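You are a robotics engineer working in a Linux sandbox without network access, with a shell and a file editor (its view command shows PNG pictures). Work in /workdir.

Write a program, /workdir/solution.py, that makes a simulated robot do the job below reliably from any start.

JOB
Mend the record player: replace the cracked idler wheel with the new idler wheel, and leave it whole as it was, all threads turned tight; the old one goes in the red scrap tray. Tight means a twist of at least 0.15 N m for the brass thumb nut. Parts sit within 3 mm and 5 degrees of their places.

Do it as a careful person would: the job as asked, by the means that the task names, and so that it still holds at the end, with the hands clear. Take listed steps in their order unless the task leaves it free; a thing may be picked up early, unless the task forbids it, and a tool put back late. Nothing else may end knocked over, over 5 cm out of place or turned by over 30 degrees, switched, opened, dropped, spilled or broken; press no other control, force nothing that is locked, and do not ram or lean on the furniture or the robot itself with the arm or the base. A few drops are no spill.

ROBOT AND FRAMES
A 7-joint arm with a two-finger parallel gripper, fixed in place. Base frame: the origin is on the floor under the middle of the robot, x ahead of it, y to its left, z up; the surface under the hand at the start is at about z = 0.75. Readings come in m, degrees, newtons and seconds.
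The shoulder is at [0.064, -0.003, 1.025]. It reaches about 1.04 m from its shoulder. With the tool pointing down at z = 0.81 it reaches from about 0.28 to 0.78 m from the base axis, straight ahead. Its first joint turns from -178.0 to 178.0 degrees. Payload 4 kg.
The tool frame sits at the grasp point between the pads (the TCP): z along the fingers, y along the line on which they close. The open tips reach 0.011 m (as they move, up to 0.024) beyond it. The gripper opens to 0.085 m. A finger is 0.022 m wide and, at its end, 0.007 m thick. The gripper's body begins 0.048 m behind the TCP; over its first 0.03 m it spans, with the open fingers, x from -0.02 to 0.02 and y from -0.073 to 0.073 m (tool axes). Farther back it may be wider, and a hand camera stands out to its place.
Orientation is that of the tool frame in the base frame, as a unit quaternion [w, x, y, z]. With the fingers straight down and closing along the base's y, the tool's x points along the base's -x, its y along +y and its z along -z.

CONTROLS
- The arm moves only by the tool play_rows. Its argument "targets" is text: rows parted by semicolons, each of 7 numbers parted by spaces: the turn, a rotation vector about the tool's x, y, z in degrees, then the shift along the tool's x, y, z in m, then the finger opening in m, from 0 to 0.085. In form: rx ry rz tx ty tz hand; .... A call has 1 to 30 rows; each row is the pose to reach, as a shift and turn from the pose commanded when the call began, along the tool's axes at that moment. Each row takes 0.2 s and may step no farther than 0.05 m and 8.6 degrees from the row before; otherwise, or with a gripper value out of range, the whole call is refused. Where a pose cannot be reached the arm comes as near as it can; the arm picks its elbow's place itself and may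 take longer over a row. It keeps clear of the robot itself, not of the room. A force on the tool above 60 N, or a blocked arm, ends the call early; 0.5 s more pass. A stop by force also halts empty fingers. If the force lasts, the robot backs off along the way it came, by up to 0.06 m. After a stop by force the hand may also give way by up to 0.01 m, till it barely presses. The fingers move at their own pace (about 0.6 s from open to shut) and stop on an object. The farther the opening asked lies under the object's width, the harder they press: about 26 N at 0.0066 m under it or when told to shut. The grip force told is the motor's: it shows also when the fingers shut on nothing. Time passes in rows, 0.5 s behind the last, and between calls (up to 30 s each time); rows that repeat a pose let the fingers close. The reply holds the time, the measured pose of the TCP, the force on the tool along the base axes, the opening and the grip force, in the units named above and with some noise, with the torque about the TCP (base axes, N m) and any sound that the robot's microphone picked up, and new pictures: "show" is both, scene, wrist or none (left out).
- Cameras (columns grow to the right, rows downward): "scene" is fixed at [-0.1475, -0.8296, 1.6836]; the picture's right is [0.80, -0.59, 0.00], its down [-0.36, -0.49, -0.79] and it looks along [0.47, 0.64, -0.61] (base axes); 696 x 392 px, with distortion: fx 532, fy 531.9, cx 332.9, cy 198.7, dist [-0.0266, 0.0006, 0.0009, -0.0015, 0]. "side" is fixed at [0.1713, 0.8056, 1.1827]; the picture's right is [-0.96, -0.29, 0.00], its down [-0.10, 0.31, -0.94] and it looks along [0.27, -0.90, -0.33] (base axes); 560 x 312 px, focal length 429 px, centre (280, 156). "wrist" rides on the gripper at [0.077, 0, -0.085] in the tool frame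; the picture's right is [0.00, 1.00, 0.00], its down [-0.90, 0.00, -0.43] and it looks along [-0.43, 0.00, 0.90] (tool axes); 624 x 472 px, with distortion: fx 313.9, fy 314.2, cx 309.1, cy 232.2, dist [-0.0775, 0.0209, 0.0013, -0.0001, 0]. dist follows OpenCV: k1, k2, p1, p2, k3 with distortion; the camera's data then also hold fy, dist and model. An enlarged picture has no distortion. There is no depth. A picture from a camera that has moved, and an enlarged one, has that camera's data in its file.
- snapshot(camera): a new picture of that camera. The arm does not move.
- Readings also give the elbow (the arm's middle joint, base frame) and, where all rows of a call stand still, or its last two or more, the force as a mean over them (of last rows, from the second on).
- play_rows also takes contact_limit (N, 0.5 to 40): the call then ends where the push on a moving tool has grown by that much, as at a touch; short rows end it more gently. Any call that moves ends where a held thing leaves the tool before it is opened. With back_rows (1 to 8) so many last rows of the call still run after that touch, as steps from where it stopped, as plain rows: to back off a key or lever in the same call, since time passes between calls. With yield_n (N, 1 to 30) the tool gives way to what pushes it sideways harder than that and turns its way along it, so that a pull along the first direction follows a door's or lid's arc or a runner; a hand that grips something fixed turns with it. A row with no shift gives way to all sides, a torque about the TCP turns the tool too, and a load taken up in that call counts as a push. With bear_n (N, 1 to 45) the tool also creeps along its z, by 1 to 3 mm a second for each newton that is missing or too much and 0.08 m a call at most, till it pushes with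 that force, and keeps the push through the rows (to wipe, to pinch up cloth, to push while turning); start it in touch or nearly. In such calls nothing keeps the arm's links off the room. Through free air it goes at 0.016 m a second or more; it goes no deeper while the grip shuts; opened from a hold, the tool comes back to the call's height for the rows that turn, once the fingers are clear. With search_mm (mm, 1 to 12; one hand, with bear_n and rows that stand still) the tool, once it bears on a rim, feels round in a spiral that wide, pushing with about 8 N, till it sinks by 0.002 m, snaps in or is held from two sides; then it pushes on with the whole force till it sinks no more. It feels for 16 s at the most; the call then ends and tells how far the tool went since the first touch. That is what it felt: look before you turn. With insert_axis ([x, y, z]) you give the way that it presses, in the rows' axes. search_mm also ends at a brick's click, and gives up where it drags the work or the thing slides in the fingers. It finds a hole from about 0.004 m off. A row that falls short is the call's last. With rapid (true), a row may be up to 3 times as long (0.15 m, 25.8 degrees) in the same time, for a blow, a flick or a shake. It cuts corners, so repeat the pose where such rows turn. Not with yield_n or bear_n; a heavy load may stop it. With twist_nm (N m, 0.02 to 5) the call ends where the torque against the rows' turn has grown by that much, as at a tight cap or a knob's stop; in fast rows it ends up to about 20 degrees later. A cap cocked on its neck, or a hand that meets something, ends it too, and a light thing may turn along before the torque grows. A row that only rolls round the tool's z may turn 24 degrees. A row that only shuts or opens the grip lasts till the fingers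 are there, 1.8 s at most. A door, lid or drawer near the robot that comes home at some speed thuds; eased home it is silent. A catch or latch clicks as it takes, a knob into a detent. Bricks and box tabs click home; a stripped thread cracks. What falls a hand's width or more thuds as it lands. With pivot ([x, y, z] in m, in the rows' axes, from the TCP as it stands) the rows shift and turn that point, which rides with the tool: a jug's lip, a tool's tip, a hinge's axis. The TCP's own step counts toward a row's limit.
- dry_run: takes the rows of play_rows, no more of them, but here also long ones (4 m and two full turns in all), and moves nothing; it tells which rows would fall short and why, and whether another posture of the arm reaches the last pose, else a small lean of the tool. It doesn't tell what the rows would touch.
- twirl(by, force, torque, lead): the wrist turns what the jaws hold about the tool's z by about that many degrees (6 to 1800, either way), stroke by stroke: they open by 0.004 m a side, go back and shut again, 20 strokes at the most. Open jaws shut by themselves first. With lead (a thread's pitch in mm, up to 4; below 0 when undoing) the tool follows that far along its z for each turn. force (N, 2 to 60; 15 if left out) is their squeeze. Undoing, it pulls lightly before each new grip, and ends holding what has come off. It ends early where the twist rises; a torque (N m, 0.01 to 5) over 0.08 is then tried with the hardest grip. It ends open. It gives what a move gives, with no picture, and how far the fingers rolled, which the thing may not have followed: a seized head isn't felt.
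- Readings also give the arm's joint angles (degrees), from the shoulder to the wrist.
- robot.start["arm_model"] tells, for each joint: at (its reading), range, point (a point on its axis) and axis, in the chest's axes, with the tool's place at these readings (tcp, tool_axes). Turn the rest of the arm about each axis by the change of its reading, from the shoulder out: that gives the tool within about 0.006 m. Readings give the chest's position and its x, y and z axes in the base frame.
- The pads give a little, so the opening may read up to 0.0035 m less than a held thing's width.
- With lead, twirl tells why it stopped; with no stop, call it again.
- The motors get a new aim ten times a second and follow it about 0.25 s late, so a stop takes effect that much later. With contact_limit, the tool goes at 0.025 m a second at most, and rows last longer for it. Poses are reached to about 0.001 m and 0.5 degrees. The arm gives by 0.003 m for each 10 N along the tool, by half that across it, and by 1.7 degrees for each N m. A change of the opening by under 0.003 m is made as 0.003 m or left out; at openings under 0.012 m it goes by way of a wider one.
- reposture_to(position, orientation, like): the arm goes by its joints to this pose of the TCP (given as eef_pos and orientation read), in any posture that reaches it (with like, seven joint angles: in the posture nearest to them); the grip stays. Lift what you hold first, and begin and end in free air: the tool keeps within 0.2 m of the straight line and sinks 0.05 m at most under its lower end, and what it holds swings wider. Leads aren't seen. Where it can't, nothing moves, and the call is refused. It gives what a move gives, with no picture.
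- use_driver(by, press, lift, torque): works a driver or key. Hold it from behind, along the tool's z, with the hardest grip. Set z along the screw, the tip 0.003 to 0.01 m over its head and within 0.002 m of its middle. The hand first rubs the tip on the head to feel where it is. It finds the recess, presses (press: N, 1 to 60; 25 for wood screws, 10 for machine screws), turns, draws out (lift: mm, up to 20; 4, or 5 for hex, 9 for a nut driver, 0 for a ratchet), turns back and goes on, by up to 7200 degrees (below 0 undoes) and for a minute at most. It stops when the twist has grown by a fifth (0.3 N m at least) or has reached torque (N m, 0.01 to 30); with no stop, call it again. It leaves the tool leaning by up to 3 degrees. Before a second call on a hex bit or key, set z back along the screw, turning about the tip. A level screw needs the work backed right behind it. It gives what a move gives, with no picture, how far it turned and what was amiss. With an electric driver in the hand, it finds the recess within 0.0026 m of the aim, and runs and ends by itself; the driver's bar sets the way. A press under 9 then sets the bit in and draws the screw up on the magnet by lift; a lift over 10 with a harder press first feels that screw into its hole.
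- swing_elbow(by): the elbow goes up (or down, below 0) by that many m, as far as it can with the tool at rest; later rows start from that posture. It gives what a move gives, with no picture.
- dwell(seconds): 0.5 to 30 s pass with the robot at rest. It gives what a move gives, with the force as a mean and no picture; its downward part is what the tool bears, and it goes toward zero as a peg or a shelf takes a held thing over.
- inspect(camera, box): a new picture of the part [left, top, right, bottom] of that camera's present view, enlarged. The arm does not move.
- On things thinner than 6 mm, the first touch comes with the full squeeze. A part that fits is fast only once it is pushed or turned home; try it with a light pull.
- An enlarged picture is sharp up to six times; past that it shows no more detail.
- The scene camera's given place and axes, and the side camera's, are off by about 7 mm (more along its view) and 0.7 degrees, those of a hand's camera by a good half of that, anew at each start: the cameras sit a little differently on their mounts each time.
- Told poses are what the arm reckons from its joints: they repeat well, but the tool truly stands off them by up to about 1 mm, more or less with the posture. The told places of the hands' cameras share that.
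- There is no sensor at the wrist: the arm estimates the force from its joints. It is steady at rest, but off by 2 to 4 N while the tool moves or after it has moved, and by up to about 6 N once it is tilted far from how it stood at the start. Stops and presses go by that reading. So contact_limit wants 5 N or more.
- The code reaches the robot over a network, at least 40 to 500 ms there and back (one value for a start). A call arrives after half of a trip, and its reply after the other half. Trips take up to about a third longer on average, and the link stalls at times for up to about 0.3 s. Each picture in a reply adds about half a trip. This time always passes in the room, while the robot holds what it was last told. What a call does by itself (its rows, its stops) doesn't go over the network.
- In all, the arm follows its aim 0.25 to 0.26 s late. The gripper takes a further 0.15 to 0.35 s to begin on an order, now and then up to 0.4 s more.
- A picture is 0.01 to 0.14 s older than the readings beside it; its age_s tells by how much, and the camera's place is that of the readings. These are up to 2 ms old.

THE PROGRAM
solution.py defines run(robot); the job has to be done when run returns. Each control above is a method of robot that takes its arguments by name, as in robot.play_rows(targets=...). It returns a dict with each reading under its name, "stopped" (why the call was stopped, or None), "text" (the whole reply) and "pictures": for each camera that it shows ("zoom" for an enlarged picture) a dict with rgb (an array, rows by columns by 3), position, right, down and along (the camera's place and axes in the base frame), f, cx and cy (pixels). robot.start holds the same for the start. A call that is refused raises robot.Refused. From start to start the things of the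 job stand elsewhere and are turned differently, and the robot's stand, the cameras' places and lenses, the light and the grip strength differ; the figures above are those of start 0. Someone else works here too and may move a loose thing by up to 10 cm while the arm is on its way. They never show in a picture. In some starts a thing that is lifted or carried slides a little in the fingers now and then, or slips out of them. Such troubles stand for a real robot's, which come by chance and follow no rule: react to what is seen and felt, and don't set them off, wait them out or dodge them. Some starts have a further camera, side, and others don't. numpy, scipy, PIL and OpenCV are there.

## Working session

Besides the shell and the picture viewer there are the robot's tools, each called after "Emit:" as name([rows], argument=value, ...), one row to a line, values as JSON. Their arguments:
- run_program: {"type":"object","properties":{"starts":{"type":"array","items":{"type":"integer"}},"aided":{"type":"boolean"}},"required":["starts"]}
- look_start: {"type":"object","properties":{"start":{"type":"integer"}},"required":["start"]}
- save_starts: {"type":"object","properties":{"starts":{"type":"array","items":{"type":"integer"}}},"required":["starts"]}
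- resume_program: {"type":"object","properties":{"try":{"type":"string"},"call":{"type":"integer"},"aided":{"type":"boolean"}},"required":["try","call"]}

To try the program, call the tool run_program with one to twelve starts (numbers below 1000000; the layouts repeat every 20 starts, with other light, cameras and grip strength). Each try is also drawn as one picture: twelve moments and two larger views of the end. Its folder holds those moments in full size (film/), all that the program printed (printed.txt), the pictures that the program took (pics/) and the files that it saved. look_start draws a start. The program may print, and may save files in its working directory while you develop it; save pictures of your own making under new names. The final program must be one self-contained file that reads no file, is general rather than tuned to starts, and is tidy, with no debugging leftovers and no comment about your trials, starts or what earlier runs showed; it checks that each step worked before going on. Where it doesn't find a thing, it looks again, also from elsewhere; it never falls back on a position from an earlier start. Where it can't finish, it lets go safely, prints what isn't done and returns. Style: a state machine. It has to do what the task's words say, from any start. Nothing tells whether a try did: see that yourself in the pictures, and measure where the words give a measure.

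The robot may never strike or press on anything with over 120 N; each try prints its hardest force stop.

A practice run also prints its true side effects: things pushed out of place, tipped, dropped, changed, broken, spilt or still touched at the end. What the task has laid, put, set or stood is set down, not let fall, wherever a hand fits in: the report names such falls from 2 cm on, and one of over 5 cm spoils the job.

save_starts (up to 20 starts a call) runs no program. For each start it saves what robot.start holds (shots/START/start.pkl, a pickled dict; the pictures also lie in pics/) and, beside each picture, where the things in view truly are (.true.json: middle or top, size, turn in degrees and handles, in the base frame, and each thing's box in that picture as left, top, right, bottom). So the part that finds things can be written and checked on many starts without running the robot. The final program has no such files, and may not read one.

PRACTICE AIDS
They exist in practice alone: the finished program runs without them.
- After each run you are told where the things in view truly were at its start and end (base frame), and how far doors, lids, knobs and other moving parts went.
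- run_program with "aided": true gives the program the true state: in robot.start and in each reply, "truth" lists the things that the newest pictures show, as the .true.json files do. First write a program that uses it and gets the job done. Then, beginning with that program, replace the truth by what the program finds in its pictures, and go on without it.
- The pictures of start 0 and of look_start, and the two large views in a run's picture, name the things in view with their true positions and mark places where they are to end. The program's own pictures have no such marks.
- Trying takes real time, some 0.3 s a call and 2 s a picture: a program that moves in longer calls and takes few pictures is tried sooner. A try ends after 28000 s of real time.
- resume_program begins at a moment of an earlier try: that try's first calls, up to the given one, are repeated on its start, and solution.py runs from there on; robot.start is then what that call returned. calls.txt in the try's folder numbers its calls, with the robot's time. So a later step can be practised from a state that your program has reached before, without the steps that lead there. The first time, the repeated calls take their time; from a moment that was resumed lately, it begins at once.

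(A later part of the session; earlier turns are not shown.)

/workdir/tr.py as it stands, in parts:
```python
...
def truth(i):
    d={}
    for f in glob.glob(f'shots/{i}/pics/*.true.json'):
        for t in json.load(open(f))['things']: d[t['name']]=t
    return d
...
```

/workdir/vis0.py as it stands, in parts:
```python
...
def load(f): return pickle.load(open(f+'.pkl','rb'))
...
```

```bash
cd /workdir; cat src/b_vision.py
```

```text
# ---------------------------------------------------------------------------------------------
# Vision
# ---------------------------------------------------------------------------------------------

RING_POINTS = 72
RING_RAYS = np.array([level_ray(a) for a in np.arange(RING_POINTS) * 360.0 / RING_POINTS])

# How far a fit may stray from its first guess: along x, y, z, then about them (radians).
LYING_FLAT = np.array([0.01, 0.01, 0.0003, 1e-5, 1e-5, 1e-5])
ANY_HEIGHT = np.array([0.01, 0.01, 0.02, 1e-5, 1e-5, 1e-5])
ANY_TILT = np.array([0.01, 0.01, 0.02, 0.3, 0.3, 1e-5])
TURNED = np.array([0.01, 0.01, 0.0003, 1e-5, 1e-5, 0.1])

Match = namedtuple('Match', 'pose support')


def told_camera(picture):
    u, _, vt = np.linalg.svd(np.array([picture[k] for k in ('right', 'down', 'along')], float).T)
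    return Pose(picture['position'], u @ vt)


class View:
    """A picture with the pose of its camera and, for the hand camera, that of the tool."""

    def __init__(self, picture, camera, tool=None):
        self.rgb = picture['rgb'].astype(np.float32)
        self.camera, self.tool = camera, tool
        self.focal = np.array([picture['f'], picture.get('fy', picture['f'])])
        self.centre = np.array([picture['cx'], picture['cy']])
        self.distortion = picture.get('dist', np.zeros(5))

    def project(self, points):
        q = self.camera.inward(points)
        x, y = np.moveaxis(np.clip(q[..., :2] / np.maximum(q[..., 2:], 1e-3), -2, 2), -1, 0)
        k1, k2, p1, p2, k3 = self.distortion
        r2 = x * x + y * y
        gain = 1 + r2 * (k1 + r2 * (k2 + r2 * k3))
        return self.centre + self.focal * np.stack([
            x * gain + 2 * p1 * x * y + p2 * (r2 + 2 * x * x),
            y * gain + 2 * p2 * x * y + p1 * (r2 + 2 * y * y)], -1)

    def pixel(self, point):
        """The size of a pixel at that point."""
        return max(self.camera.inward(point)[2], 0.05) / self.focal[0]

    def colours(self, points):
        """The colours seen at a 2-D array of points, NaN outside the picture."""
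        uv = self.project(points).astype(np.float32)
        return cv2.remap(self.rgb, uv[..., 0], uv[..., 1], cv2.INTER_LINEAR,
                         borderValue=(np.nan,) * 3)

    def colour_round(self, pose, radius, height=0.0):
        """The median colour on a circle about a part's axis."""
        seen = self.colours(pose.outward(radius * RING_RAYS + height * UP)[None])[0]
        seen = seen[np.isfinite(seen[:, 0])]
        return np.median(seen, 0) + 1.0 if len(seen) else np.ones(3)


def level_grid(centre, reach, step):
    ticks = np.arange(-reach, reach, step)
    return np.stack(np.broadcast_arrays(centre[0] + ticks, centre[1] + ticks[:, None], centre[2]), -1)


def trace(view, ring, pose, band):
    """Sight lines to the strongest edges within band of a ring, and the heights they belong to."""
    middle = np.array([ring.x, ring.y, 0.0])
    facing = RING_RAYS @ (pose.inward(view.camera.p) - middle) > ring.radius
    heights = np.where(facing, ring.bottom, ring.top)
    on_ring = middle + ring.radius * RING_RAYS + heights[:, None] * UP
    pixel = view.pixel(pose.p)
    step = max(0.5 * pixel, band / 24)
    count = int(max(band, 2 * pixel) / step)
    offsets = step * np.arange(-count - 3, count + 4)
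    profiles = view.colours(pose.outward(on_ring[:, None] + offsets[:, None] * RING_RAYS[:, None]))
    in_view = np.isfinite(profiles).all((1, 2))
    change = 6.0 * np.gradient(cv2.GaussianBlur(np.nan_to_num(profiles), (0, 1), 1.5), axis=1)
    strength = np.linalg.norm(change, axis=2) / 3 ** 0.5
    if ring.contrast:
        strength *= ring.contrast * change.sum(2) < 0
    peak = strength[:, 3:-3].argmax(1) + 3
    before, at, after = (strength[np.arange(RING_POINTS), peak + k] for k in (-1, 0, 1))
    between = 0.5 * (before - after) / np.minimum(before - 2 * at + after, -1e-6)
    found = in_view & (at > 5.0) & (at >= before) & (at >= after)
    edge = on_ring + (offsets[peak] + step * between)[:, None] * RING_RAYS
    return view.camera.inward(pose.outward(edge[found])), heights[found]


def misfit(camera, ring, sights, heights):
    """How far traced edges lie outside their ring, for a camera pose in the part's frame."""
    rays = sights @ camera.R.T
    hits = camera.p + ((heights - camera.p[2]) / rays[:, 2])[:, None] * rays
    return np.hypot(hits[:, 0] - ring.x, hits[:, 1] - ring.y) - ring.radius


def support(view, rings, pose):
    """The share of the rings that shows as an edge where this pose puts it."""
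    camera, pixel = pose.inverse() @ view.camera, view.pixel(pose.p)
    tolerance = max(0.0004, 0.6 * pixel)
    errors = [misfit(camera, ring, *trace(view, ring, pose, 2.5 * tolerance)) for ring in rings]
    return np.mean([np.sum(np.abs(e) < tolerance) for e in errors]) / RING_POINTS


def fit_rings(view, rings, guess, spread, slack=0.002):
    """Lays a part's rings onto the edges within about slack of a guessed pose."""
    change = np.zeros(6)
    for share in (1.0, 0.6, 0.3, 0.15):
        pose = guess.nudged(change)
        bands = [max(0.0007, min(share * slack * (1 + 25 * ring.radius), 0.5 * ring.radius))
                 for ring in rings]
        edges = [trace(view, ring, pose, band) for ring, band in zip(rings, bands)]

        def residuals(x):
            camera = guess.nudged(x).inverse() @ view.camera
            return np.concatenate([misfit(camera, r, *e) for r, e in zip(rings, edges)])

        scale = 0.5 * max(max(bands), view.pixel(pose.p))
        change = robust_solve(residuals, change, spread, scale)
    pose = guess.nudged(change)
    return Match(pose, support(view, rings, pose))


def circle_centres(view, ring, centre, reach, count):
    """The likeliest origins, at the height of centre, of a level part that shows this ring."""
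    step = ring.radius / 10
    grid = level_grid(centre + ring.top * UP, reach + ring.radius, step)
    plan = view.colours(grid)
    seen = cv2.erode(np.isfinite(plan[..., 0]).astype(np.uint8), np.ones((7, 7)))
    plan = cv2.GaussianBlur(np.nan_to_num(plan), (0, 0), 0.7)
    slope = np.gradient(plan, axis=1) + 1j * np.gradient(plan, axis=0)
    grain = (slope ** 2).sum(2)
    grain *= seen / (np.abs(grain) + 40.0)
    y, x = np.mgrid[-13:14, -13:14]
    band = np.exp(-0.5 * ((np.hypot(x, y) - 10) / 0.9) ** 2)
    template = band / band.sum() * np.exp(2j * np.arctan2(y, x))
    score = sum(cv2.filter2D(np.float32(of(grain)), -1, np.float32(of(template)))
                for of in (np.real, np.imag))
    peaks = np.argwhere((score >= cv2.dilate(score, np.ones((7, 7)))) & (score > 0.15))
    best = sorted(map(tuple, peaks), key=lambda at: -score[at])[:count]
    return [grid[at] - ring.top * UP for at in best]


def warmth(colour):
    return (colour[0] - colour[2]) / (colour[0] + colour[2])


def has_its_colours(view, part, pose, grey):
    """Whether the colours at a pose are the part's; grey is how the camera sees the table."""
    def at(radius, height=0.0):
        return view.colour_round(pose, radius, height) / grey

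    if part is PLATTER:
        mat, hub = at(0.05, -0.014), at(0.016)
        return mat.mean() < 0.7 * hub.mean() and mat[0] > mat[1]
    if part is NEW_WHEEL:
        return at(0.021).mean() < min(0.6, 0.8 * at(0.011).mean())
    if part is OLD_WHEEL:
        return warmth(at(0.021)) > max(0.15, warmth(at(0.013)) + 0.08)
    toward = unit(pose.inward(view.camera.p) * [1, 1, 0])
    wall = view.colour_round(pose @ Pose(toward * part.radius), 0.001, -0.5 * part.height) / grey
    top = at(0.6 * part.radius)
    if part is NUT:
        return max(warmth(top), warmth(wall)) > 0.3 and top[1] > 0.55 * top[0]
    return top.mean() > 0.9 and warmth(top) < 0.16 and wall[1] > 0.8 * wall[0]


def is_red(colours):
    red, green, blue = np.moveaxis(np.nan_to_num(colours), -1, 0)
    return (red > 1.45 * green + 10) & (red > 1.35 * blue + 10) & (green < 1.25 * blue + 8)


def is_teal(colours):
    red, green, blue = np.moveaxis(np.nan_to_num(colours), -1, 0)
    return (green > 1.25 * red + 5) & (blue > 1.15 * red + 5)


def player_frame(view, origin):
    """The player's frame at this origin, turned to match its teal case and its two red knobs."""
    along = np.linspace(-0.9, 0.9, 20)
    rim = [(x, y) for a in along for s in (-1, 1) for x, y in ((a, s), (s, a))]
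    case = np.c_[BODY_MIDDLE + np.array(rim) * np.subtract(BODY_HALF, 0.004), np.full(80, -0.004)]
    knobs = np.concatenate([(*k, 0.5 * KNOB_TOP) + 0.008 * RING_RAYS[::6] for k in KNOBS])
    frames = [Pose(origin, turn(UP, angle)) for angle in range(360)]
    teal = is_teal(view.colours(np.array([f.outward(case) for f in frames]))).mean(1)
    red = is_red(view.colours(np.array([f.outward(knobs) for f in frames]))).mean(1)
    score = np.convolve(np.tile(teal + 0.5 * red, 3), [0.25, 0.5, 0.25], 'same')[360:720]
    return Match(frames[score.argmax()], score.max())


def find_tray(view, centre, reach):
    """The frame of the red tray's floor, if the whole tray shows; centre lies on the table."""
    step = 0.002
    grid = level_grid(centre + 0.8 * TRAY_RIM * UP, reach, step)
    red = cv2.morphologyEx(is_red(view.colours(grid)).astype(np.uint8), cv2.MORPH_CLOSE, np.ones((5, 5)))
    for outline in cv2.findContours(red, cv2.RETR_EXTERNAL, cv2.CHAIN_APPROX_SIMPLE)[0]:
        middle, size, angle = cv2.minAreaRect(outline)
        if np.abs(np.sort(size)[::-1] * step / 2 - TRAY_HALF).max() < 0.009:
            x, y = grid[0, 0, :2] + step * np.array(middle)
            return Pose((x, y, centre[2] + TRAY_FLOOR), turn(UP, angle + 90 * (size[0] < size[1])))
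    return None


def table_grey(view, player):
    """The colour of the table top round the player."""
    grid = level_grid(player.outward((*BODY_MIDDLE, -DECK_HEIGHT)), 0.3, 0.005)
    gap = Block(player @ Pose((*BODY_MIDDLE, 0)), BODY_HALF).distance(grid)
    seen = view.colours(grid)[(gap > 0.04) & (gap < 0.13)]
    seen = seen[np.isfinite(seen[:, 0])]
    plain = seen[(np.ptp(seen, axis=1) < 0.25 * seen.max(1)) & (seen.mean(1) > 70)]
    return np.median(plain if len(plain) else seen, 0)


def bare_table(view, grid, grey):
    """Which points of a level grid show plain table top."""
    plan = np.nan_to_num(view.colours(grid)) / grey
    brightness = plan.mean(2)
    tint = np.ptp(cv2.GaussianBlur(plan, (0, 0), 1.0), axis=2) / (brightness + 0.01)
    smooth = np.log(cv2.GaussianBlur(brightness, (0, 0), 0.8) + 0.05)
    edge = np.hypot(*np.gradient(smooth))
    return (brightness > 0.55) & (brightness < 1.4) & (tint < 0.13) & (edge < 0.04)
```

```bash
cd /workdir; cat src/c_arm.py
```

```text
# ---------------------------------------------------------------------------------------------
# The arm and its hand camera
# ---------------------------------------------------------------------------------------------

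FULL_OPENING = 0.085


def tip_reach(opening):
    """How far the fingertips stand out beyond the tool point."""
    return np.sqrt(0.0575 ** 2 - (opening / 2 - 0.0055) ** 2) - 0.033


def hand_points(opening):
    """Points on the fingers, the body, the camera and its line of sight, in the tool's frame."""
    side, tip = opening / 2, tip_reach(opening)
    sections = [(0.011, side, tip), (0.011, side + 0.007, tip), (0.011, side + 0.012, tip - 0.012),
                (0.014, side + 0.018, tip - 0.035), (0.019, side + 0.030, tip - 0.050),
                (0.020, 0.073, -0.048)]
    fingers = [(a * x, b * y, z) for x, y, z in sections for a in (-1, 0, 1) for b in (-1, 1)]
    camera = [(x, y, -0.065) for x in (0.06, 0.11) for y in (-0.025, 0.0, 0.025)]
    return np.array(fingers + camera + [(0.025, 0.0, -0.005), (0.045, 0.0, -0.035)])


def tool_pose(point, yaw, axis=UP):
    """The tool at a point, its fingers pointing against axis."""
    return Pose(point, tip_over(axis) @ turn(UP, yaw) @ FINGERS_DOWN)


def yaw_of(tool):
    return bearing(-(tip_over(-tool.axis).T @ tool.R)[:, 0])


class Arm:
    """Moves the tool, watches the grip and takes the hand camera's pictures."""

    def __init__(self, robot):
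        self.robot = robot
        self.opening = FULL_OPENING
        self.held = None
        self.note(robot.start)
        model = robot.start['arm_model']
        joints = np.array(model['point']) + robot.start['chest position']
        self.shoulder = np.array([*joints[0, :2], joints[1, 2]])
        self.span = np.linalg.norm(joints[3] - joints[1]) + np.linalg.norm(joints[5] - joints[3])
        self.hand_length = np.linalg.norm(joints[5] - self.pose.p)
        picture = robot.start['pictures']['wrist']
        self.told_mount = self.mount = self.pose.inverse() @ told_camera(picture)
        self.lens = View(picture, self.mount)

    def note(self, reply):
        w, x, y, z = reply['orientation']
        self.pose = Pose(reply['eef_pos'], Rotation.from_quat([x, y, z, w]).as_matrix())
        self.reply = reply
        return reply

    def azimuth(self, point):
        return bearing(point - self.shoulder)

    def roll(self, tool):
        """The wrist's roll for a tool pose: 0 with the camera on the side away from the robot."""
        return wrap(yaw_of(tool) - self.azimuth(tool.p) + 180.0)

    def facing(self, point, roll):
        return tool_pose(point, self.azimuth(point) + roll - 180.0)

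    def reaches(self, tool):
        wrist = tool.p - self.hand_length * tool.axis
        return 0.27 < np.linalg.norm(wrist - self.shoulder) < self.span - 0.012

    def within_reach(self, tool):
        """The pose, leaned toward the robot as far as it takes to reach it."""
        hinge = level_ray(self.azimuth(tool.p) - 90.0)
        leaned = (Pose(tool.p, turn(hinge, lean) @ tool.R) for lean in range(0, 45))
        return next((pose for pose in leaned if self.reaches(pose)), tool)

    def play(self, poses, origin=None, **options):
        """Runs rows through the poses and raises a setback if the held part is gone."""
        origin = (origin or self.pose).inverse()
        rows = []
        for pose in poses:
            step = origin @ pose
            numbers = (*Rotation.from_matrix(step.R).as_rotvec(degrees=True), *step.p, self.opening)
            rows.append(' '.join(f'{n:.5f}' for n in numbers))
        self.note(self.robot.play_rows(targets=';'.join(rows), **options))
        if self.held and not self.grips(self.held):
            lost, self.held = self.held, None
            raise Setback(f'the {lost.name} left the fingers')
        return self.reply['stopped']

    def grips(self, part):
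        return -0.0045 < self.reply['finger_gap'] - part.width < 0.003

    def set_opening(self, opening):
        self.opening = opening
        self.play([self.pose])

    def line(self, start, roll, goal, pace):
        """Poses from start to goal that ease in and out and keep the wrist off its stops."""
        swing = wrap(self.azimuth(goal.p) - self.azimuth(start.p)) + self.roll(goal) - roll
        angle = abs(swing) + np.degrees(np.linalg.norm(goal.axis - start.axis))
        count = int(np.ceil(max(np.linalg.norm(goal.p - start.p) / pace, angle / 8.0, 0.1)))
        weights = [1] if count == 1 else [0.4] + [1] * (count - 1) + [0.6, 0.25]
        return [tool_pose(start.p + s * (goal.p - start.p), yaw_of(start) + s * swing,
                          -unit(start.axis + s * (goal.axis - start.axis)))
                for s in np.cumsum(weights) / np.sum(weights)]

    def move(self, *goals):
        """Moves through free air along straight lines."""
        wrist = self.reply['joint angles'][6]
        start, roll = self.pose, wrist + wrap(self.roll(self.pose) - wrist)
        poses = []
        for goal in goals:
            poses += self.line(start, roll, goal, 0.018 if self.held else 0.035)
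            start, roll = goal, self.roll(goal)
        poses += [start]
        for first in range(0, len(poses), 30):
            stopped = self.play(poses[first:first + 30], poses[first - 1] if first else None)
            if stopped:
                raise Setback(f'a move ended early: {stopped}')

    def settle(self, goal):
        """Takes out what is left of the error after a move."""
        for _ in range(3):
            if np.linalg.norm(self.pose.p - goal.p) < 0.0004:
                return
            self.move(goal)

    def shift(self, way, **options):
        """Moves by a short way from the commanded pose, which differs from the read one in contact."""
        count = int(np.linalg.norm(way) / 0.02) + 1
        return self.play([self.pose.shifted(way * (k + 1) / count) for k in range(count)], **options)

    def feel(self, way, limit=6.0, expected=None):
        """Moves until something stops the tool and tells whether it did.

        A stop that comes before the expected distance is tested by pressing on a little.
        """
        start, direction, length = self.pose.p, unit(way), np.linalg.norm(way)
        for _ in range(8):
            left = length - (self.pose.p - start) @ direction
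            if left < 0.0005 or not self.shift(left * direction, contact_limit=limit):
                return False
            if expected is not None and (self.pose.p - start) @ direction > expected:
                return True
            before = self.pose.p
            self.shift(0.0015 * direction)
            if (self.pose.p - before) @ direction < 0.0006:
                self.shift(-0.0015 * direction)
                return True
        return True

    def reposture(self, tool):
        """Goes to a pose high above the table with the elbow up and the wrist in mid range."""
        x, y, z, w = Rotation.from_matrix(tool.R).as_quat().tolist()
        like = [self.azimuth(tool.p), 20.0, 0.0, 80.0, 0.0, 80.0, self.roll(tool)]
        self.note(self.robot.reposture_to(position=tool.p.tolist(), orientation=[w, x, y, z], like=like))

    def view(self, picture):
        tool = Pose(self.pose.p, told_camera(picture).R @ self.told_mount.R.T)
        return View(picture, tool @ self.mount, tool)

    def look(self):
        return self.view(self.robot.snapshot(camera='wrist')['pictures']['wrist'])

    def zoom(self, point, radius):
        """An enlarged picture of what lies within radius of a point."""
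        self.lens.camera = self.pose @ self.mount
        size = np.array(self.lens.rgb.shape[1::-1])
        half = size / 2 * np.clip(2 * radius / self.lens.pixel(point) / size[1], 1 / 6, 1.0)
        middle = np.clip(self.lens.project(point), half, size - half)
        box = [int(n) for n in (*(middle - half), *(middle + half))]
        return self.view(self.robot.inspect(camera='wrist', box=box)['pictures']['zoom'])
```

View /workdir/start0/pics/000_scene.png

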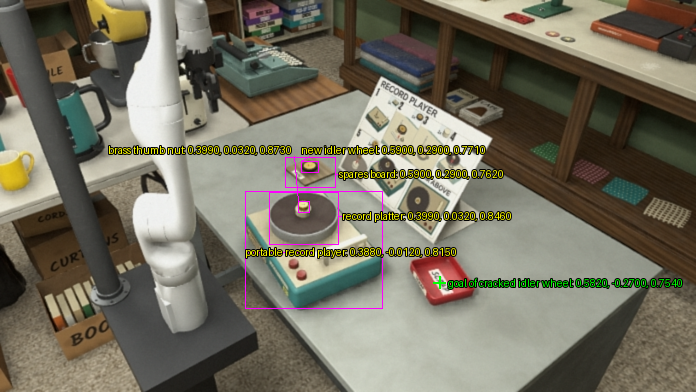

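```bash
cd /workdir; cat tr.py; cat mont.py; cat lib0.py; ls runs runs/010_start1 shots/0 shots/0/pics; python -c "
import pickle
s=pickle.load(open('shots/0/start.pkl','rb'))
for k,v in s.items():
    if k=='pictures':
        for c,p in v.items(): print(c,{a:(b if a!='rgb' else b.shape) for a,b in p.items()})
    else: print(k,str(v)[:900])
"
```

```text
import json,glob
def truth(i):
    d={}
    for f in glob.glob(f'shots/{i}/pics/*.true.json'):
        for t in json.load(open(f))['things']: d[t['name']]=t
    return d
if __name__=='__main__':
  for i in range(20):
    d=truth(i)
    print(i,' | '.join(f"{n.split()[-1][:5]} {t.get('centre',t.get('top'))} {t['yaw']:.0f}" for n,t in sorted(d.items())))
  for n in sorted(truth(0)):
    print(n,set(tuple(truth(i)[n]['size'])+tuple(truth(i)[n].get('foot_top_z',[])) for i in range(20) if n in truth(i)))
import sys,cv2,numpy as np
d=sys.argv[1]; cols=int(sys.argv[2]); names=sys.argv[3:]
W=min(624,1872//cols); H=W*472//624
ims=[]
for n in names:
    im=cv2.imread(f'{d}/{n}' + ('' if n.endswith('.png') or n.endswith('.jpg') else '.png'))
    if im is None: im=np.zeros((H,W,3),np.uint8)
    k=min(W/im.shape[1],H/im.shape[0]); im=cv2.resize(im,None,fx=k,fy=k,interpolation=cv2.INTER_AREA)
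    c=np.zeros((H,W,3),np.uint8); c[:im.shape[0],:im.shape[1]]=im[:H,:W]
    cv2.putText(c,n[-28:],(4,16),0,0.55,(0,255,0),1); ims.append(c)
while len(ims)%cols: ims.append(np.zeros((H,W,3),np.uint8))
cv2.imwrite('/workdir/v/a.png',np.vstack([np.hstack(ims[i:i+cols]) for i in range(0,len(ims),cols)]))
import numpy as np, cv2, pickle
from scipy.spatial.transform import Rotation as Rot, Slerp
DOWN=np.diag([-1.,1.,-1.])
def rz(d): return Rot.from_euler('z',d,degrees=True).as_matrix()
def wrap(a): return (a+180)%360-180
def tip(g): return 0.011+np.sqrt(0.0575**2-(g/2-0.0055)**2)-0.044
class Arm:
    def __init__(s,robot):
        s.robot=robot; s.note(robot.start); s.grip=min(0.085,robot.start['finger_gap']); s.n=0; s.shots={}
        if robot.start['grip_force']>5: s.grip=0.0
    def note(s,r):
        s.r=r; s.pos=np.array(r['eef_pos']); w,x,y,z=r['orientation']; s.R=Rot.from_quat([x,y,z,w]).as_matrix()
        s.yaw=np.degrees(np.arctan2(s.R[1,1],s.R[0,1]))-90
        return r
    def show(s,tag):
        r=s.r; print(tag,'t',r['t'],r['eef_pos'],'yaw %.1f'%s.yaw,'F',r['ft_force'],'T',r['wrist_torque'],'gap',r['finger_gap'],r['grip_force'],'q',r['joint angles'],'stop',str(r['stopped'])[:60])
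        extra=[l for l in r['text'].split('\n') if l.split(':')[0] not in ('t','eef_pos','orientation','ft_force','wrist_torque','finger_gap','grip_force','joint angles','elbow','chest position','chest axes','mean force') and not l.startswith(('joints allow','stopped'))]
        if extra: print('    ',extra)
    def az(s,p): return np.degrees(np.arctan2(p[1],p[0]-0.06))
    def yaw_for(s,p,roll): return s.az(p)-180+roll
    def row(s,p,R,g):
        v=np.degrees(Rot.from_matrix(s.R.T@R).as_rotvec()); t=s.R.T@(p-s.pos)
        return ' '.join('%.3f'%a for a in v)+' '+' '.join('%.5f'%a for a in t)+' %.4f'%g
    def go(s,p,yaw=None,g=None,step=0.03,hold=1,**kw):
        p=np.array(p,float); yaw=s.yaw if yaw is None else yaw
        if g is not None: s.grip=g
        for _ in range(4):
            d=wrap(yaw-s.yaw); 
            q7=s.r['joint angles'][6]; e=q7+d-wrap(s.az(p)-s.az(s.pos))
            if abs(e)>175 and abs(e-360*np.sign(e))<175: d-=360*np.sign(e)
            n=max(1,int(np.ceil(max(np.linalg.norm(p-s.pos)/step,abs(d)/8))))
            m=min(n,20)
            rows=[s.row(s.pos+(p-s.pos)*k/n,rz(s.yaw+d*k/n)@DOWN,s.grip) for k in range(1,m+1)]
            if m==n: rows+=rows[-1:]*hold
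            r=s.note(s.robot.play_rows(targets=';'.join(rows),**kw))
            if m==n or r['stopped']: break
        return r
    def hand(s,g):
        s.grip=g
        return s.note(s.robot.play_rows(targets='0 0 0 0 0 0 %.4f'%g))
    def posture(s,p,roll):
        yaw=s.yaw_for(p,roll); x,y,z,w=Rot.from_matrix(rz(yaw)@DOWN).as_quat()
        return s.note(s.robot.reposture_to(position=[float(a) for a in p],orientation=[w,x,y,z],like=[float(s.az(p)),20,0,85,0,75,roll]))
    def snap(s,name,cam='wrist'):
        r=s.robot.snapshot(camera=cam); pic=r['pictures'][cam]; s.keep(name,pic,r); return pic
    def keep(s,name,pic,r):
        cv2.imwrite(name+'.png',pic['rgb'][:,:,::-1])
        pickle.dump({'pic':pic,'r':{k:v for k,v in s.r.items() if k!='pictures'},'truth':r.get('truth'),'text':r.get('text')},open(name+'.pkl','wb'))
    def zoom(s,name,p,half,cam='wrist'):
        if cam=='wrist':
            q=s.R.T@(np.array(p)-s.pos)-[0.077,0,-0.085]
            x,y,z=q[1],q@[-0.9027,0,-0.4302],q@[-0.4302,0,0.9027]
            u,v,h=309+314*x/z,232+314*y/z,314*half/z; W,H=624,472
        else:
            c=s.shots.get(cam) or s.shots.setdefault(cam,s.robot.snapshot(camera=cam)['pictures'][cam]); q=np.array(p)-c['position']; z=q@c['along']
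            u,v,h=c['cx']+c['f']*(q@c['right'])/z,c['cy']+c['f']*(q@c['down'])/z,c['f']*half/z; H,W=c['rgb'].shape[:2]
        box=[int(max(0,u-h*W/H)),int(max(0,v-h)),int(min(W,u+h*W/H)),int(min(H,v+h))]
        r=s.robot.inspect(camera=cam,box=box); pic=r['pictures']['zoom']; s.keep(name,pic,r); return pic
def T(r,name):
    for t in r.get('truth',[]):
        if t['name']==name and 'centre' in t: return np.array(t['centre'])
runs:
002_start17
003_start0
004_start0
005_start0
006_start0
007_start0
008_start0
009_start0
010_start1
010_start3
010_start6

runs/010_start1:
calls.txt
end.pkl
end.png
film
film.png
held.pkl
held.png
pics
printed.txt
solution.py
top.pkl
top.png
v0.pkl
v0.png
v1.pkl
v1.png
v2.pkl
v2.png
v3.pkl
v3.png
z0.pkl
z0.png
z1.pkl
z1.png
z2.pkl
z2.png
z3.pkl
z3.png

shots/0:
pics
start.pkl

shots/0/pics:
000_scene.json
000_scene.png
000_scene.true.json
000_side.json
000_side.png
000_side.true.json
000_wrist.json
000_wrist.png
000_wrist.true.json
stopped None
text t: 0.0
eef_pos: [0.3111, 0.3247, 1.0596]
orientation: [0.0, 0.001, 1.0, 0.0]
ft_force: [0.0, 0.0, 0.0]
wrist_torque: [0.0, 0.0, 0.0]
finger_gap: 0.085
grip_force: 0.1
joint angles: [49.7, 14.2, -3.1, 87.5, 0.8, 78.3, 127.0]
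elbow: [0.131, 0.0748, 1.4331]
chest position: [0.0, -0.0, 1.0249]
chest axes: [[1.0, -0.0004, 0.0], [0.0004, 1.0, 0.0], [0.0, 0.0, 1.0]]
t 0.0
eef_pos [0.3111, 0.3247, 1.0596]
orientation [0.0, 0.001, 1.0, 0.0]
ft_force [0.0, 0.0, 0.0]
wrist_torque [0.0, 0.0, 0.0]
finger_gap 0.085
grip_force 0.1
joint angles [49.7, 14.2, -3.1, 87.5, 0.8, 78.3, 127.0]
elbow [0.131, 0.0748, 1.4331]
chest position [0.0, -0.0, 1.0249]
chest axes [[1.0, -0.0004, 0.0], [0.0004, 1.0, 0.0], [0.0, 0.0, 1.0]]
scene {'position': array([-0.1475, -0.8296,  1.6836]), 'right': array([ 0.8048, -0.5936,  0.    ]), 'down': array([-0.3617, -0.4903, -0.793 ]), 'along': array([ 0.4707,  0.6382, -0.6093]), 'f': 532.0, 'cx': 332.9, 'cy': 198.7, 'fy': 531.9, 'dist': array([-0.0266,  0.0006,  0.0009, -0.0015,  0.    ]), 'model': 'radial', 'age_s': 0.101, 'rgb': (392, 696, 3)}
wrist {'position': array([0.235 , 0.3232, 1.1446]), 'right': array([2.3e-03, 1.0e+00, 3.0e-04]), 'down': array([ 0.9027, -0.0021,  0.4302]), 'along': array([ 4.302e-01, -7.000e-04, -9.027e-01]), 'f': 313.9, 'cx': 309.1, 'cy': 232.2, 'fy': 314.2, 'dist': array([-0.0775,  0.0209,  0.0013, -0.0001,  0.    ]), 'model': 'radial', 'age_s': 0.022, 'rgb': (472, 624, 3)}
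side {'position': array([0.1713, 0.8056, 1.1827]), 'right': array([-0.9567, -0.2911,  0.    ]), 'down': array([-0.0957,  0.3146, -0.9444]), 'along': array([ 0.2749, -0.9035, -0.3288]), 'f': 428.6, 'cx': 280.0, 'cy': 156.0, 'age_s': 0.055, 'rgb': (312, 560, 3)}
arm_model {'at': [49.72, 14.21, -3.13, 87.51, 0.79, 78.27, 127.03], 'range': [[-175.0, 175.0], [-126.0, 126.0], [-175.0, 175.0], [2.0, 145.0], [-175.0, 175.0], [-117.0, 117.0], [-175.0, 175.0]], 'point': [[0.06, 0.0, -0.1284], [0.0641, -0.0035, 0.0], [0.1024, 0.0318, 0.2039], [0.1307, 0.0751, 0.408], [0.2487, 0.2417, 0.3658], [0.3111, 0.3246, 0.3443], [0.311, 0.3247, 0.1769]], 'axis': [[0.0, 0.0, 1.0], [-0.7629, 0.6466, 0.0], [-0.1587, -0.1873, -0.9694], [-0.796, 0.6052, 0.0134], [-0.5905, -0.7811, 0.2028], [-0.7977, 0.603, -0.0002], [-0.0004, -0.0003, 1.0]], 'slides': [False, False, False, False, False, False, False], 'tcp': [0.3111, 0.3248, 0.0348], 'tool_axes': [[-1.0, 0.0009, -0.0004], [0.0009, 1.0, 0.0003], [0.0004, 0.0003, -1.0]]}
```

```bash
cd /workdir; mkdir -p v/m; cp runs/010_start1/top.png v/m/top1.png; cp runs/010_start3/top.png v/m/top3.png; cp runs/010_start6/top.png v/m/top6.png; cp runs/006_start0/in0.png v/m/in0.png; cp runs/006_start0/inz1.png v/m/inz1.png; cp runs/007_start0/capup.png v/m/capup.png; cp runs/007_start0/tray.png v/m/tray.png; cp runs/008_start0/newh.png v/m/newh.png; cp runs/008_start0/plh.png v/m/plh.png; python mont.py v/m 3 top1 top3 top6 in0 inz1 capup tray newh plh; cat e7.py
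```

```text
import time
def tr(robot,name):
    return [(t['centre'],t['yaw'],t['tilt']) for t in robot.snapshot(camera='wrist')['truth'] if name in t['name']]
def run(robot):
    a=Arm(robot); nut=T(robot.start,'brass thumb nut'); sp=list(nut[:2]); t0=time.time()
    a.posture([nut[0],nut[1],1.08],0); a.snap('top')
    for k,(roll,z) in enumerate([(-80,0.93),(80,0.93),(0,1.0),(0,0.93)]):
        a.go(sp+[z],a.yaw_for(nut,roll)); a.snap(f'v{k}'); a.zoom(f'z{k}',nut,0.03)
    a.go(sp+[0.91],g=0.04); a.go(sp+[0.8935],contact_limit=6); a.hand(0.0); a.show('grip'); print(tr(robot,'nut'))
    for k in range(3):
        a.note(robot.twirl(by=-1800,force=25,lead=-1.0)); a.show('twirl'); print(time.time()-t0)
        if a.r['stopped']: break
    print(tr(robot,'nut'))
    a.grip=0.0
    a.go(a.pos+[0,0,0.015],contact_limit=8); a.go(sp+[a.pos[2]],a.yaw_for(nut,0)); a.zoom('held',a.pos-[0,0,0.02],0.03); print(tr(robot,'nut'))
    a.go(sp+[0.89],contact_limit=5); a.show('touch'); print(tr(robot,'nut'))
    for k in range(4):
        a.note(robot.twirl(by=1800,force=15,lead=1.0,torque=0.25)); a.show('twirl'); print(a.r['stopped'],tr(robot,'nut'),time.time()-t0)
        if a.r['stopped']: break
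    a.zoom('end',nut,0.03)
```

View /workdir/v/a.png

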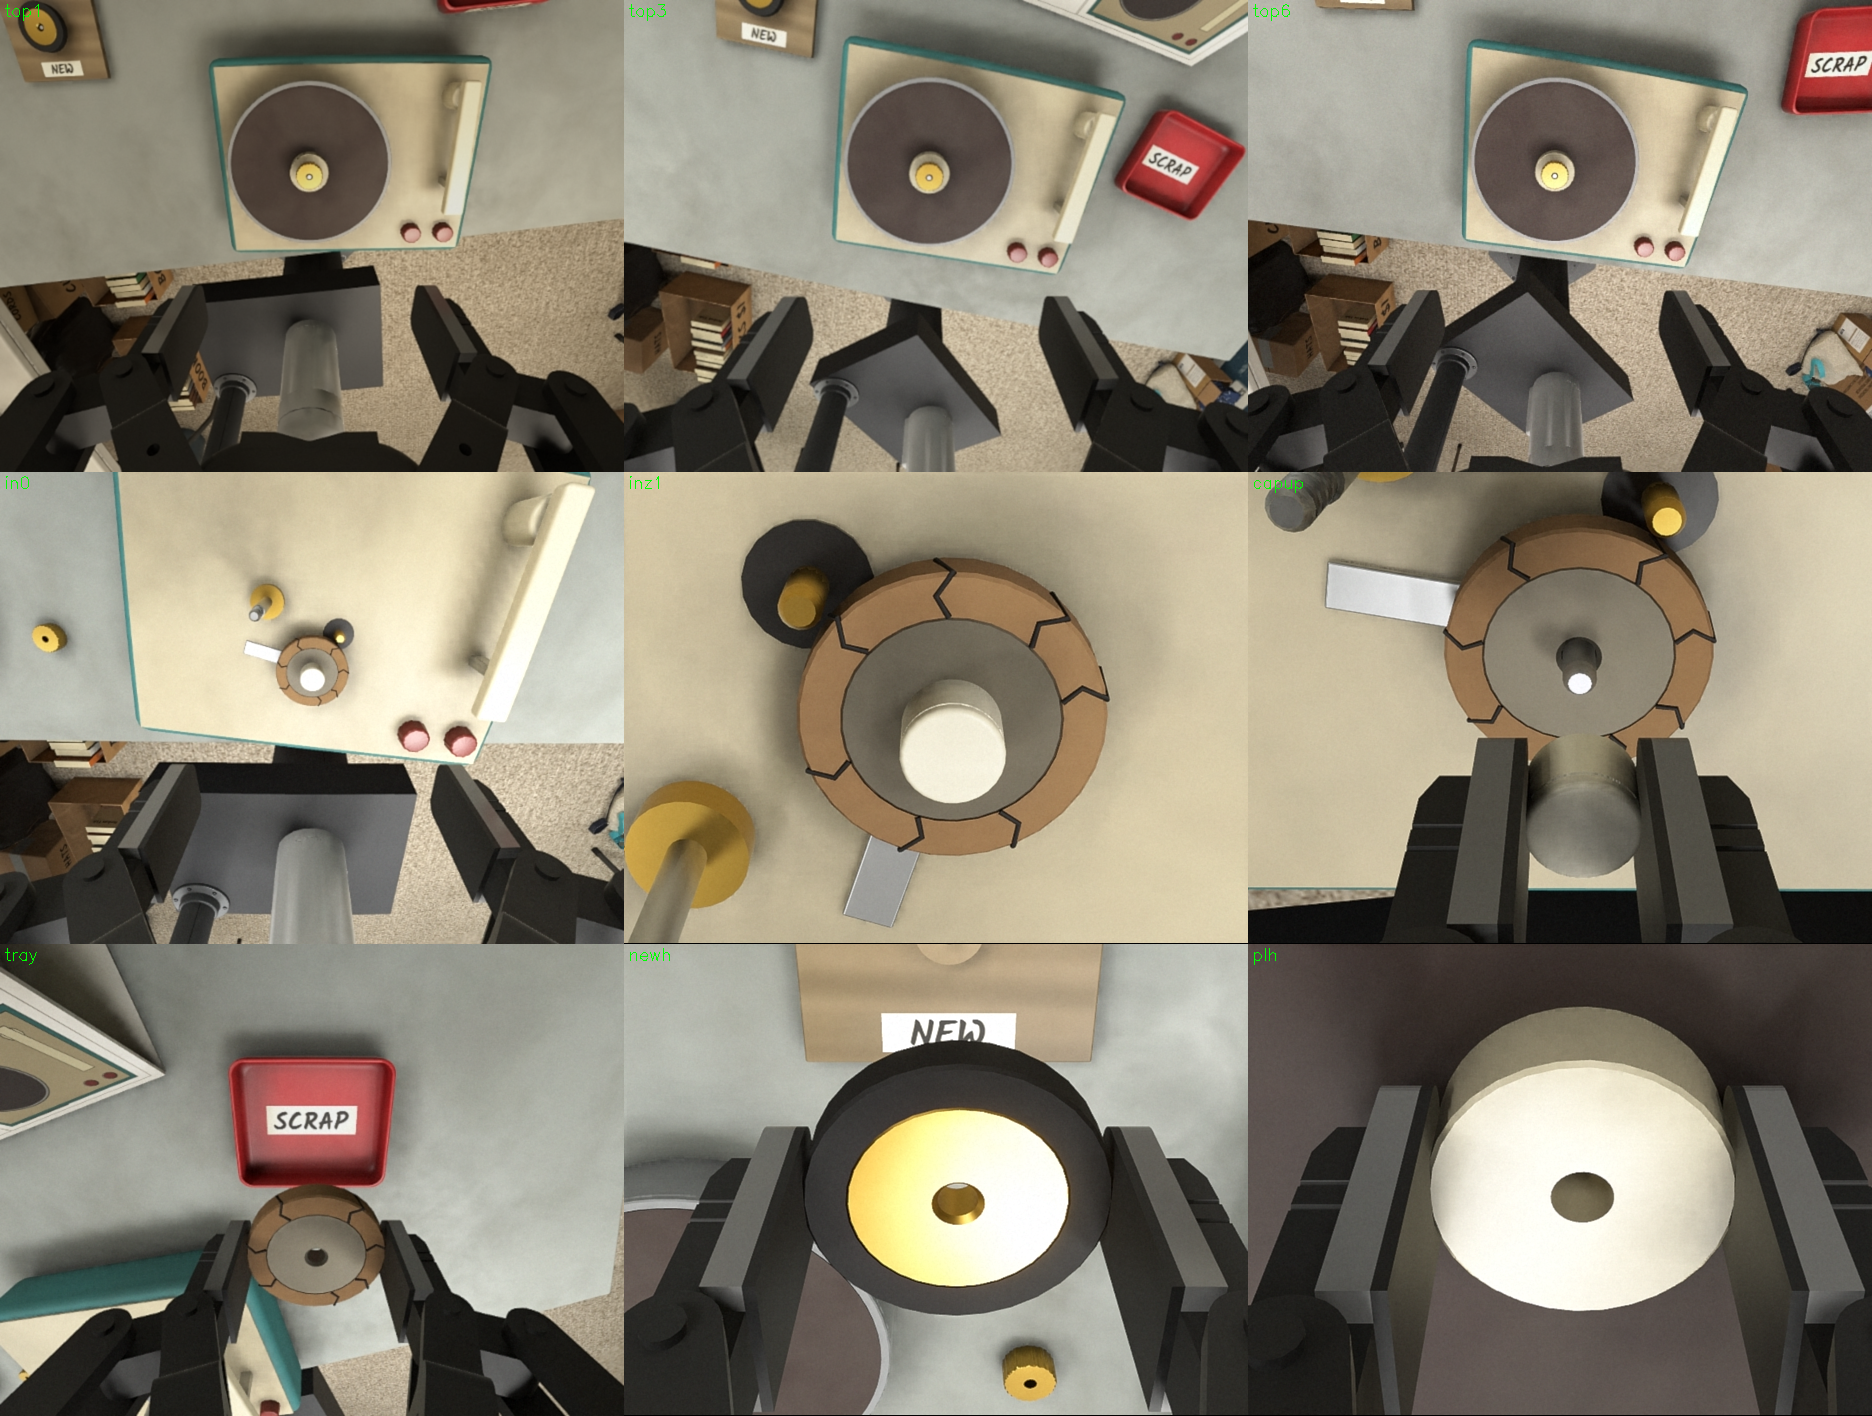

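```bash
cd /workdir; cat > geo.py <<'E'
from tr import *
import numpy as np
d=truth(0)
for n,t in d.items(): print(n,t)
for i in range(20):
    d=truth(i)
    sp=np.array(d['brass thumb nut']['centre']); yaw=np.radians(d['portable record player']['yaw'])
    R=np.array([[np.cos(yaw),-np.sin(yaw)],[np.sin(yaw),np.cos(yaw)]])
    out=[]
    for n in d:
        if any(k in n for k in('leaflet','tray','new idler','board')):
            c=np.array(d[n].get('centre',d[n].get('top')))
            out.append((n.split()[-1][:5],np.round((c-sp)[:2]@R,3).tolist(),round(d[n]['yaw']-np.degrees(yaw))))
    base=np.round((np.array([0.06,0])-sp[:2])@R,2)
    print(i,sorted(out),base)
E
python geo.py
```

```text
portable record player {'name': 'portable record player', 'centre': [0.388, -0.012, 0.815], 'size': [0.3, 0.23, 0.13], 'yaw': -97.0, 'tilt': 0, 'foot_top_z': [0.75, 0.88], 'box': [245, 191, 382, 308]}
new idler wheel {'name': 'new idler wheel', 'centre': [0.59, 0.29, 0.771], 'size': [0.05, 0.05, 0.009], 'yaw': 180.0, 'tilt': 0, 'foot_top_z': [0.767, 0.776], 'box': [301, 161, 318, 172]}
record platter {'name': 'record platter', 'centre': [0.399, 0.032, 0.846], 'size': [0.17, 0.17, 0.042], 'yaw': -97.0, 'tilt': 0, 'foot_top_z': [0.825, 0.867], 'box': [269, 192, 338, 244]}
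brass thumb nut {'name': 'brass thumb nut', 'centre': [0.399, 0.032, 0.873], 'size': [0.026, 0.026, 0.012], 'yaw': -97.0, 'tilt': 0, 'foot_top_z': [0.867, 0.879], 'box': [298, 201, 309, 212]}
red scrap tray {'name': 'red scrap tray', 'top': [0.582, -0.27, 0.754], 'size': [0.12, 0.1], 'yaw': -109.0}
spares board {'name': 'spares board', 'centre': [0.59, 0.29, 0.762], 'size': [0.11, 0.11, 0.024], 'yaw': -90.0, 'tilt': 0, 'foot_top_z': [0.75, 0.774], 'box': [285, 157, 335, 187]}
0 [('board', [-0.279, 0.158], 7), ('tray', [0.277, 0.218], -12), ('wheel', [-0.279, 0.158], 277)] [ 0.07 -0.33]
1 [('leafl', [-0.07, 0.357], 6), ('tray', [0.207, 0.215], 6), ('wheel', [-0.3, 0.155], 269)] [-0.01 -0.34]
2 [('board', [-0.179, 0.216], -6), ('tray', [0.37, 0.142], -8), ('wheel', [-0.179, 0.216], -96)] [ 0.1  -0.41]
3 [('tray', [0.323, 0.042], -11), ('wheel', [-0.204, 0.142], -93)] [ 0.1  -0.55]
4 [('tray', [0.354, -0.013], -8), ('wheel', [-0.183, 0.094], -95)] [-0.09 -0.51]
5 [('tray', [0.35, 0.075], -10), ('wheel', [-0.212, 0.122], 260)] [-0.06 -0.42]
6 [('tray', [0.327, 0.157], 11), ('wheel', [-0.239, 0.185], -85)] [ 0.07 -0.46]
7 [('tray', [0.356, 0.109], -2), ('wheel', [-0.19, 0.214], -96)] [ 0.03 -0.41]
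8 [('leafl', [-0.004, 0.314], 9), ('tray', [0.304, 0.147], 3), ('wheel', [-0.237, 0.103], -78)] [ 0.05 -0.39]
9 [('tray', [0.304, 0.07], -10), ('wheel', [-0.21, 0.138], 264)] [-0.08 -0.41]
10 [('tray', [0.359, 0.029], -4), ('wheel', [-0.191, 0.076], 262)] [-0.07 -0.47]
11 [('tray', [0.311, 0.074], -9), ('wheel', [-0.21, 0.174], 260)] [-0.04 -0.41]
12 [('tray', [0.356, 0.111], 9), ('wheel', [-0.195, 0.168], -91)] [ 0.03 -0.37]
13 [('leafl', [0.078, 0.351], 1), ('tray', [0.373, 0.161], 5), ('wheel', [-0.201, 0.178], -88)] [ 0.04 -0.36]
14 [('tray', [0.315, 0.149], 5), ('wheel', [-0.231, 0.275], -78)] [-0.09 -0.31]
15 [('tray', [0.46, 0.105], -34), ('wheel', [-0.088, 0.222], -97)] [ 0.06 -0.5 ]
16 [('tray', [0.303, 0.145], -28), ('wheel', [-0.236, 0.149], -83)] [ 0.08 -0.53]
17 [('tray', [0.348, 0.161], 17), ('wheel', [-0.213, 0.222], 261)] [-0.   -0.32]
18 [('board', [-0.186, 0.104], 4), ('tray', [0.327, 0.112], 0), ('wheel', [-0.186, 0.104], -86)] [ 0.02 -0.47]
19 [('tray', [0.33, 0.031], -11), ('wheel', [-0.198, 0.147], -90)] [ 0.05 -0.5 ]
```

```bash
cd /workdir; python - <<'E'
import cv2,numpy as np,pickle
ims=[]
from tr import truth
for i in range(20):
    s=pickle.load(open(f'shots/{i}/start.pkl','rb')); p=s['pictures']['scene']
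    c=np.array(truth(i)['brass thumb nut']['centre'])
    # plan view at table height
    t=np.arange(-0.5,0.5,0.0027); X,Y=np.meshgrid(t,t)
    yaw=np.radians(truth(i)['portable record player']['yaw']); ex=np.array([np.cos(yaw),np.sin(yaw),0]); ey=np.array([-np.sin(yaw),np.cos(yaw),0])
    P=np.array([c[0],c[1],0.75])+(X[...,None]+0.05)*ex+(-Y[...,None]+0.1)*ey
    q=P-p['position']; z=q@p['along']; u=p['cx']+p['f']*(q@p['right'])/z; v=p['cy']+p['f']*(q@p['down'])/z
    im=cv2.remap(p['rgb'][:,:,::-1].copy(),u.astype('f4'),v.astype('f4'),1); cv2.putText(im,str(i),(5,20),0,0.7,(0,255,0),2); ims.append(im)
cv2.imwrite('v/a.png',np.vstack([np.hstack(ims[k:k+5]) for k in range(0,20,5)]))
E
```

```text
(no output)
```

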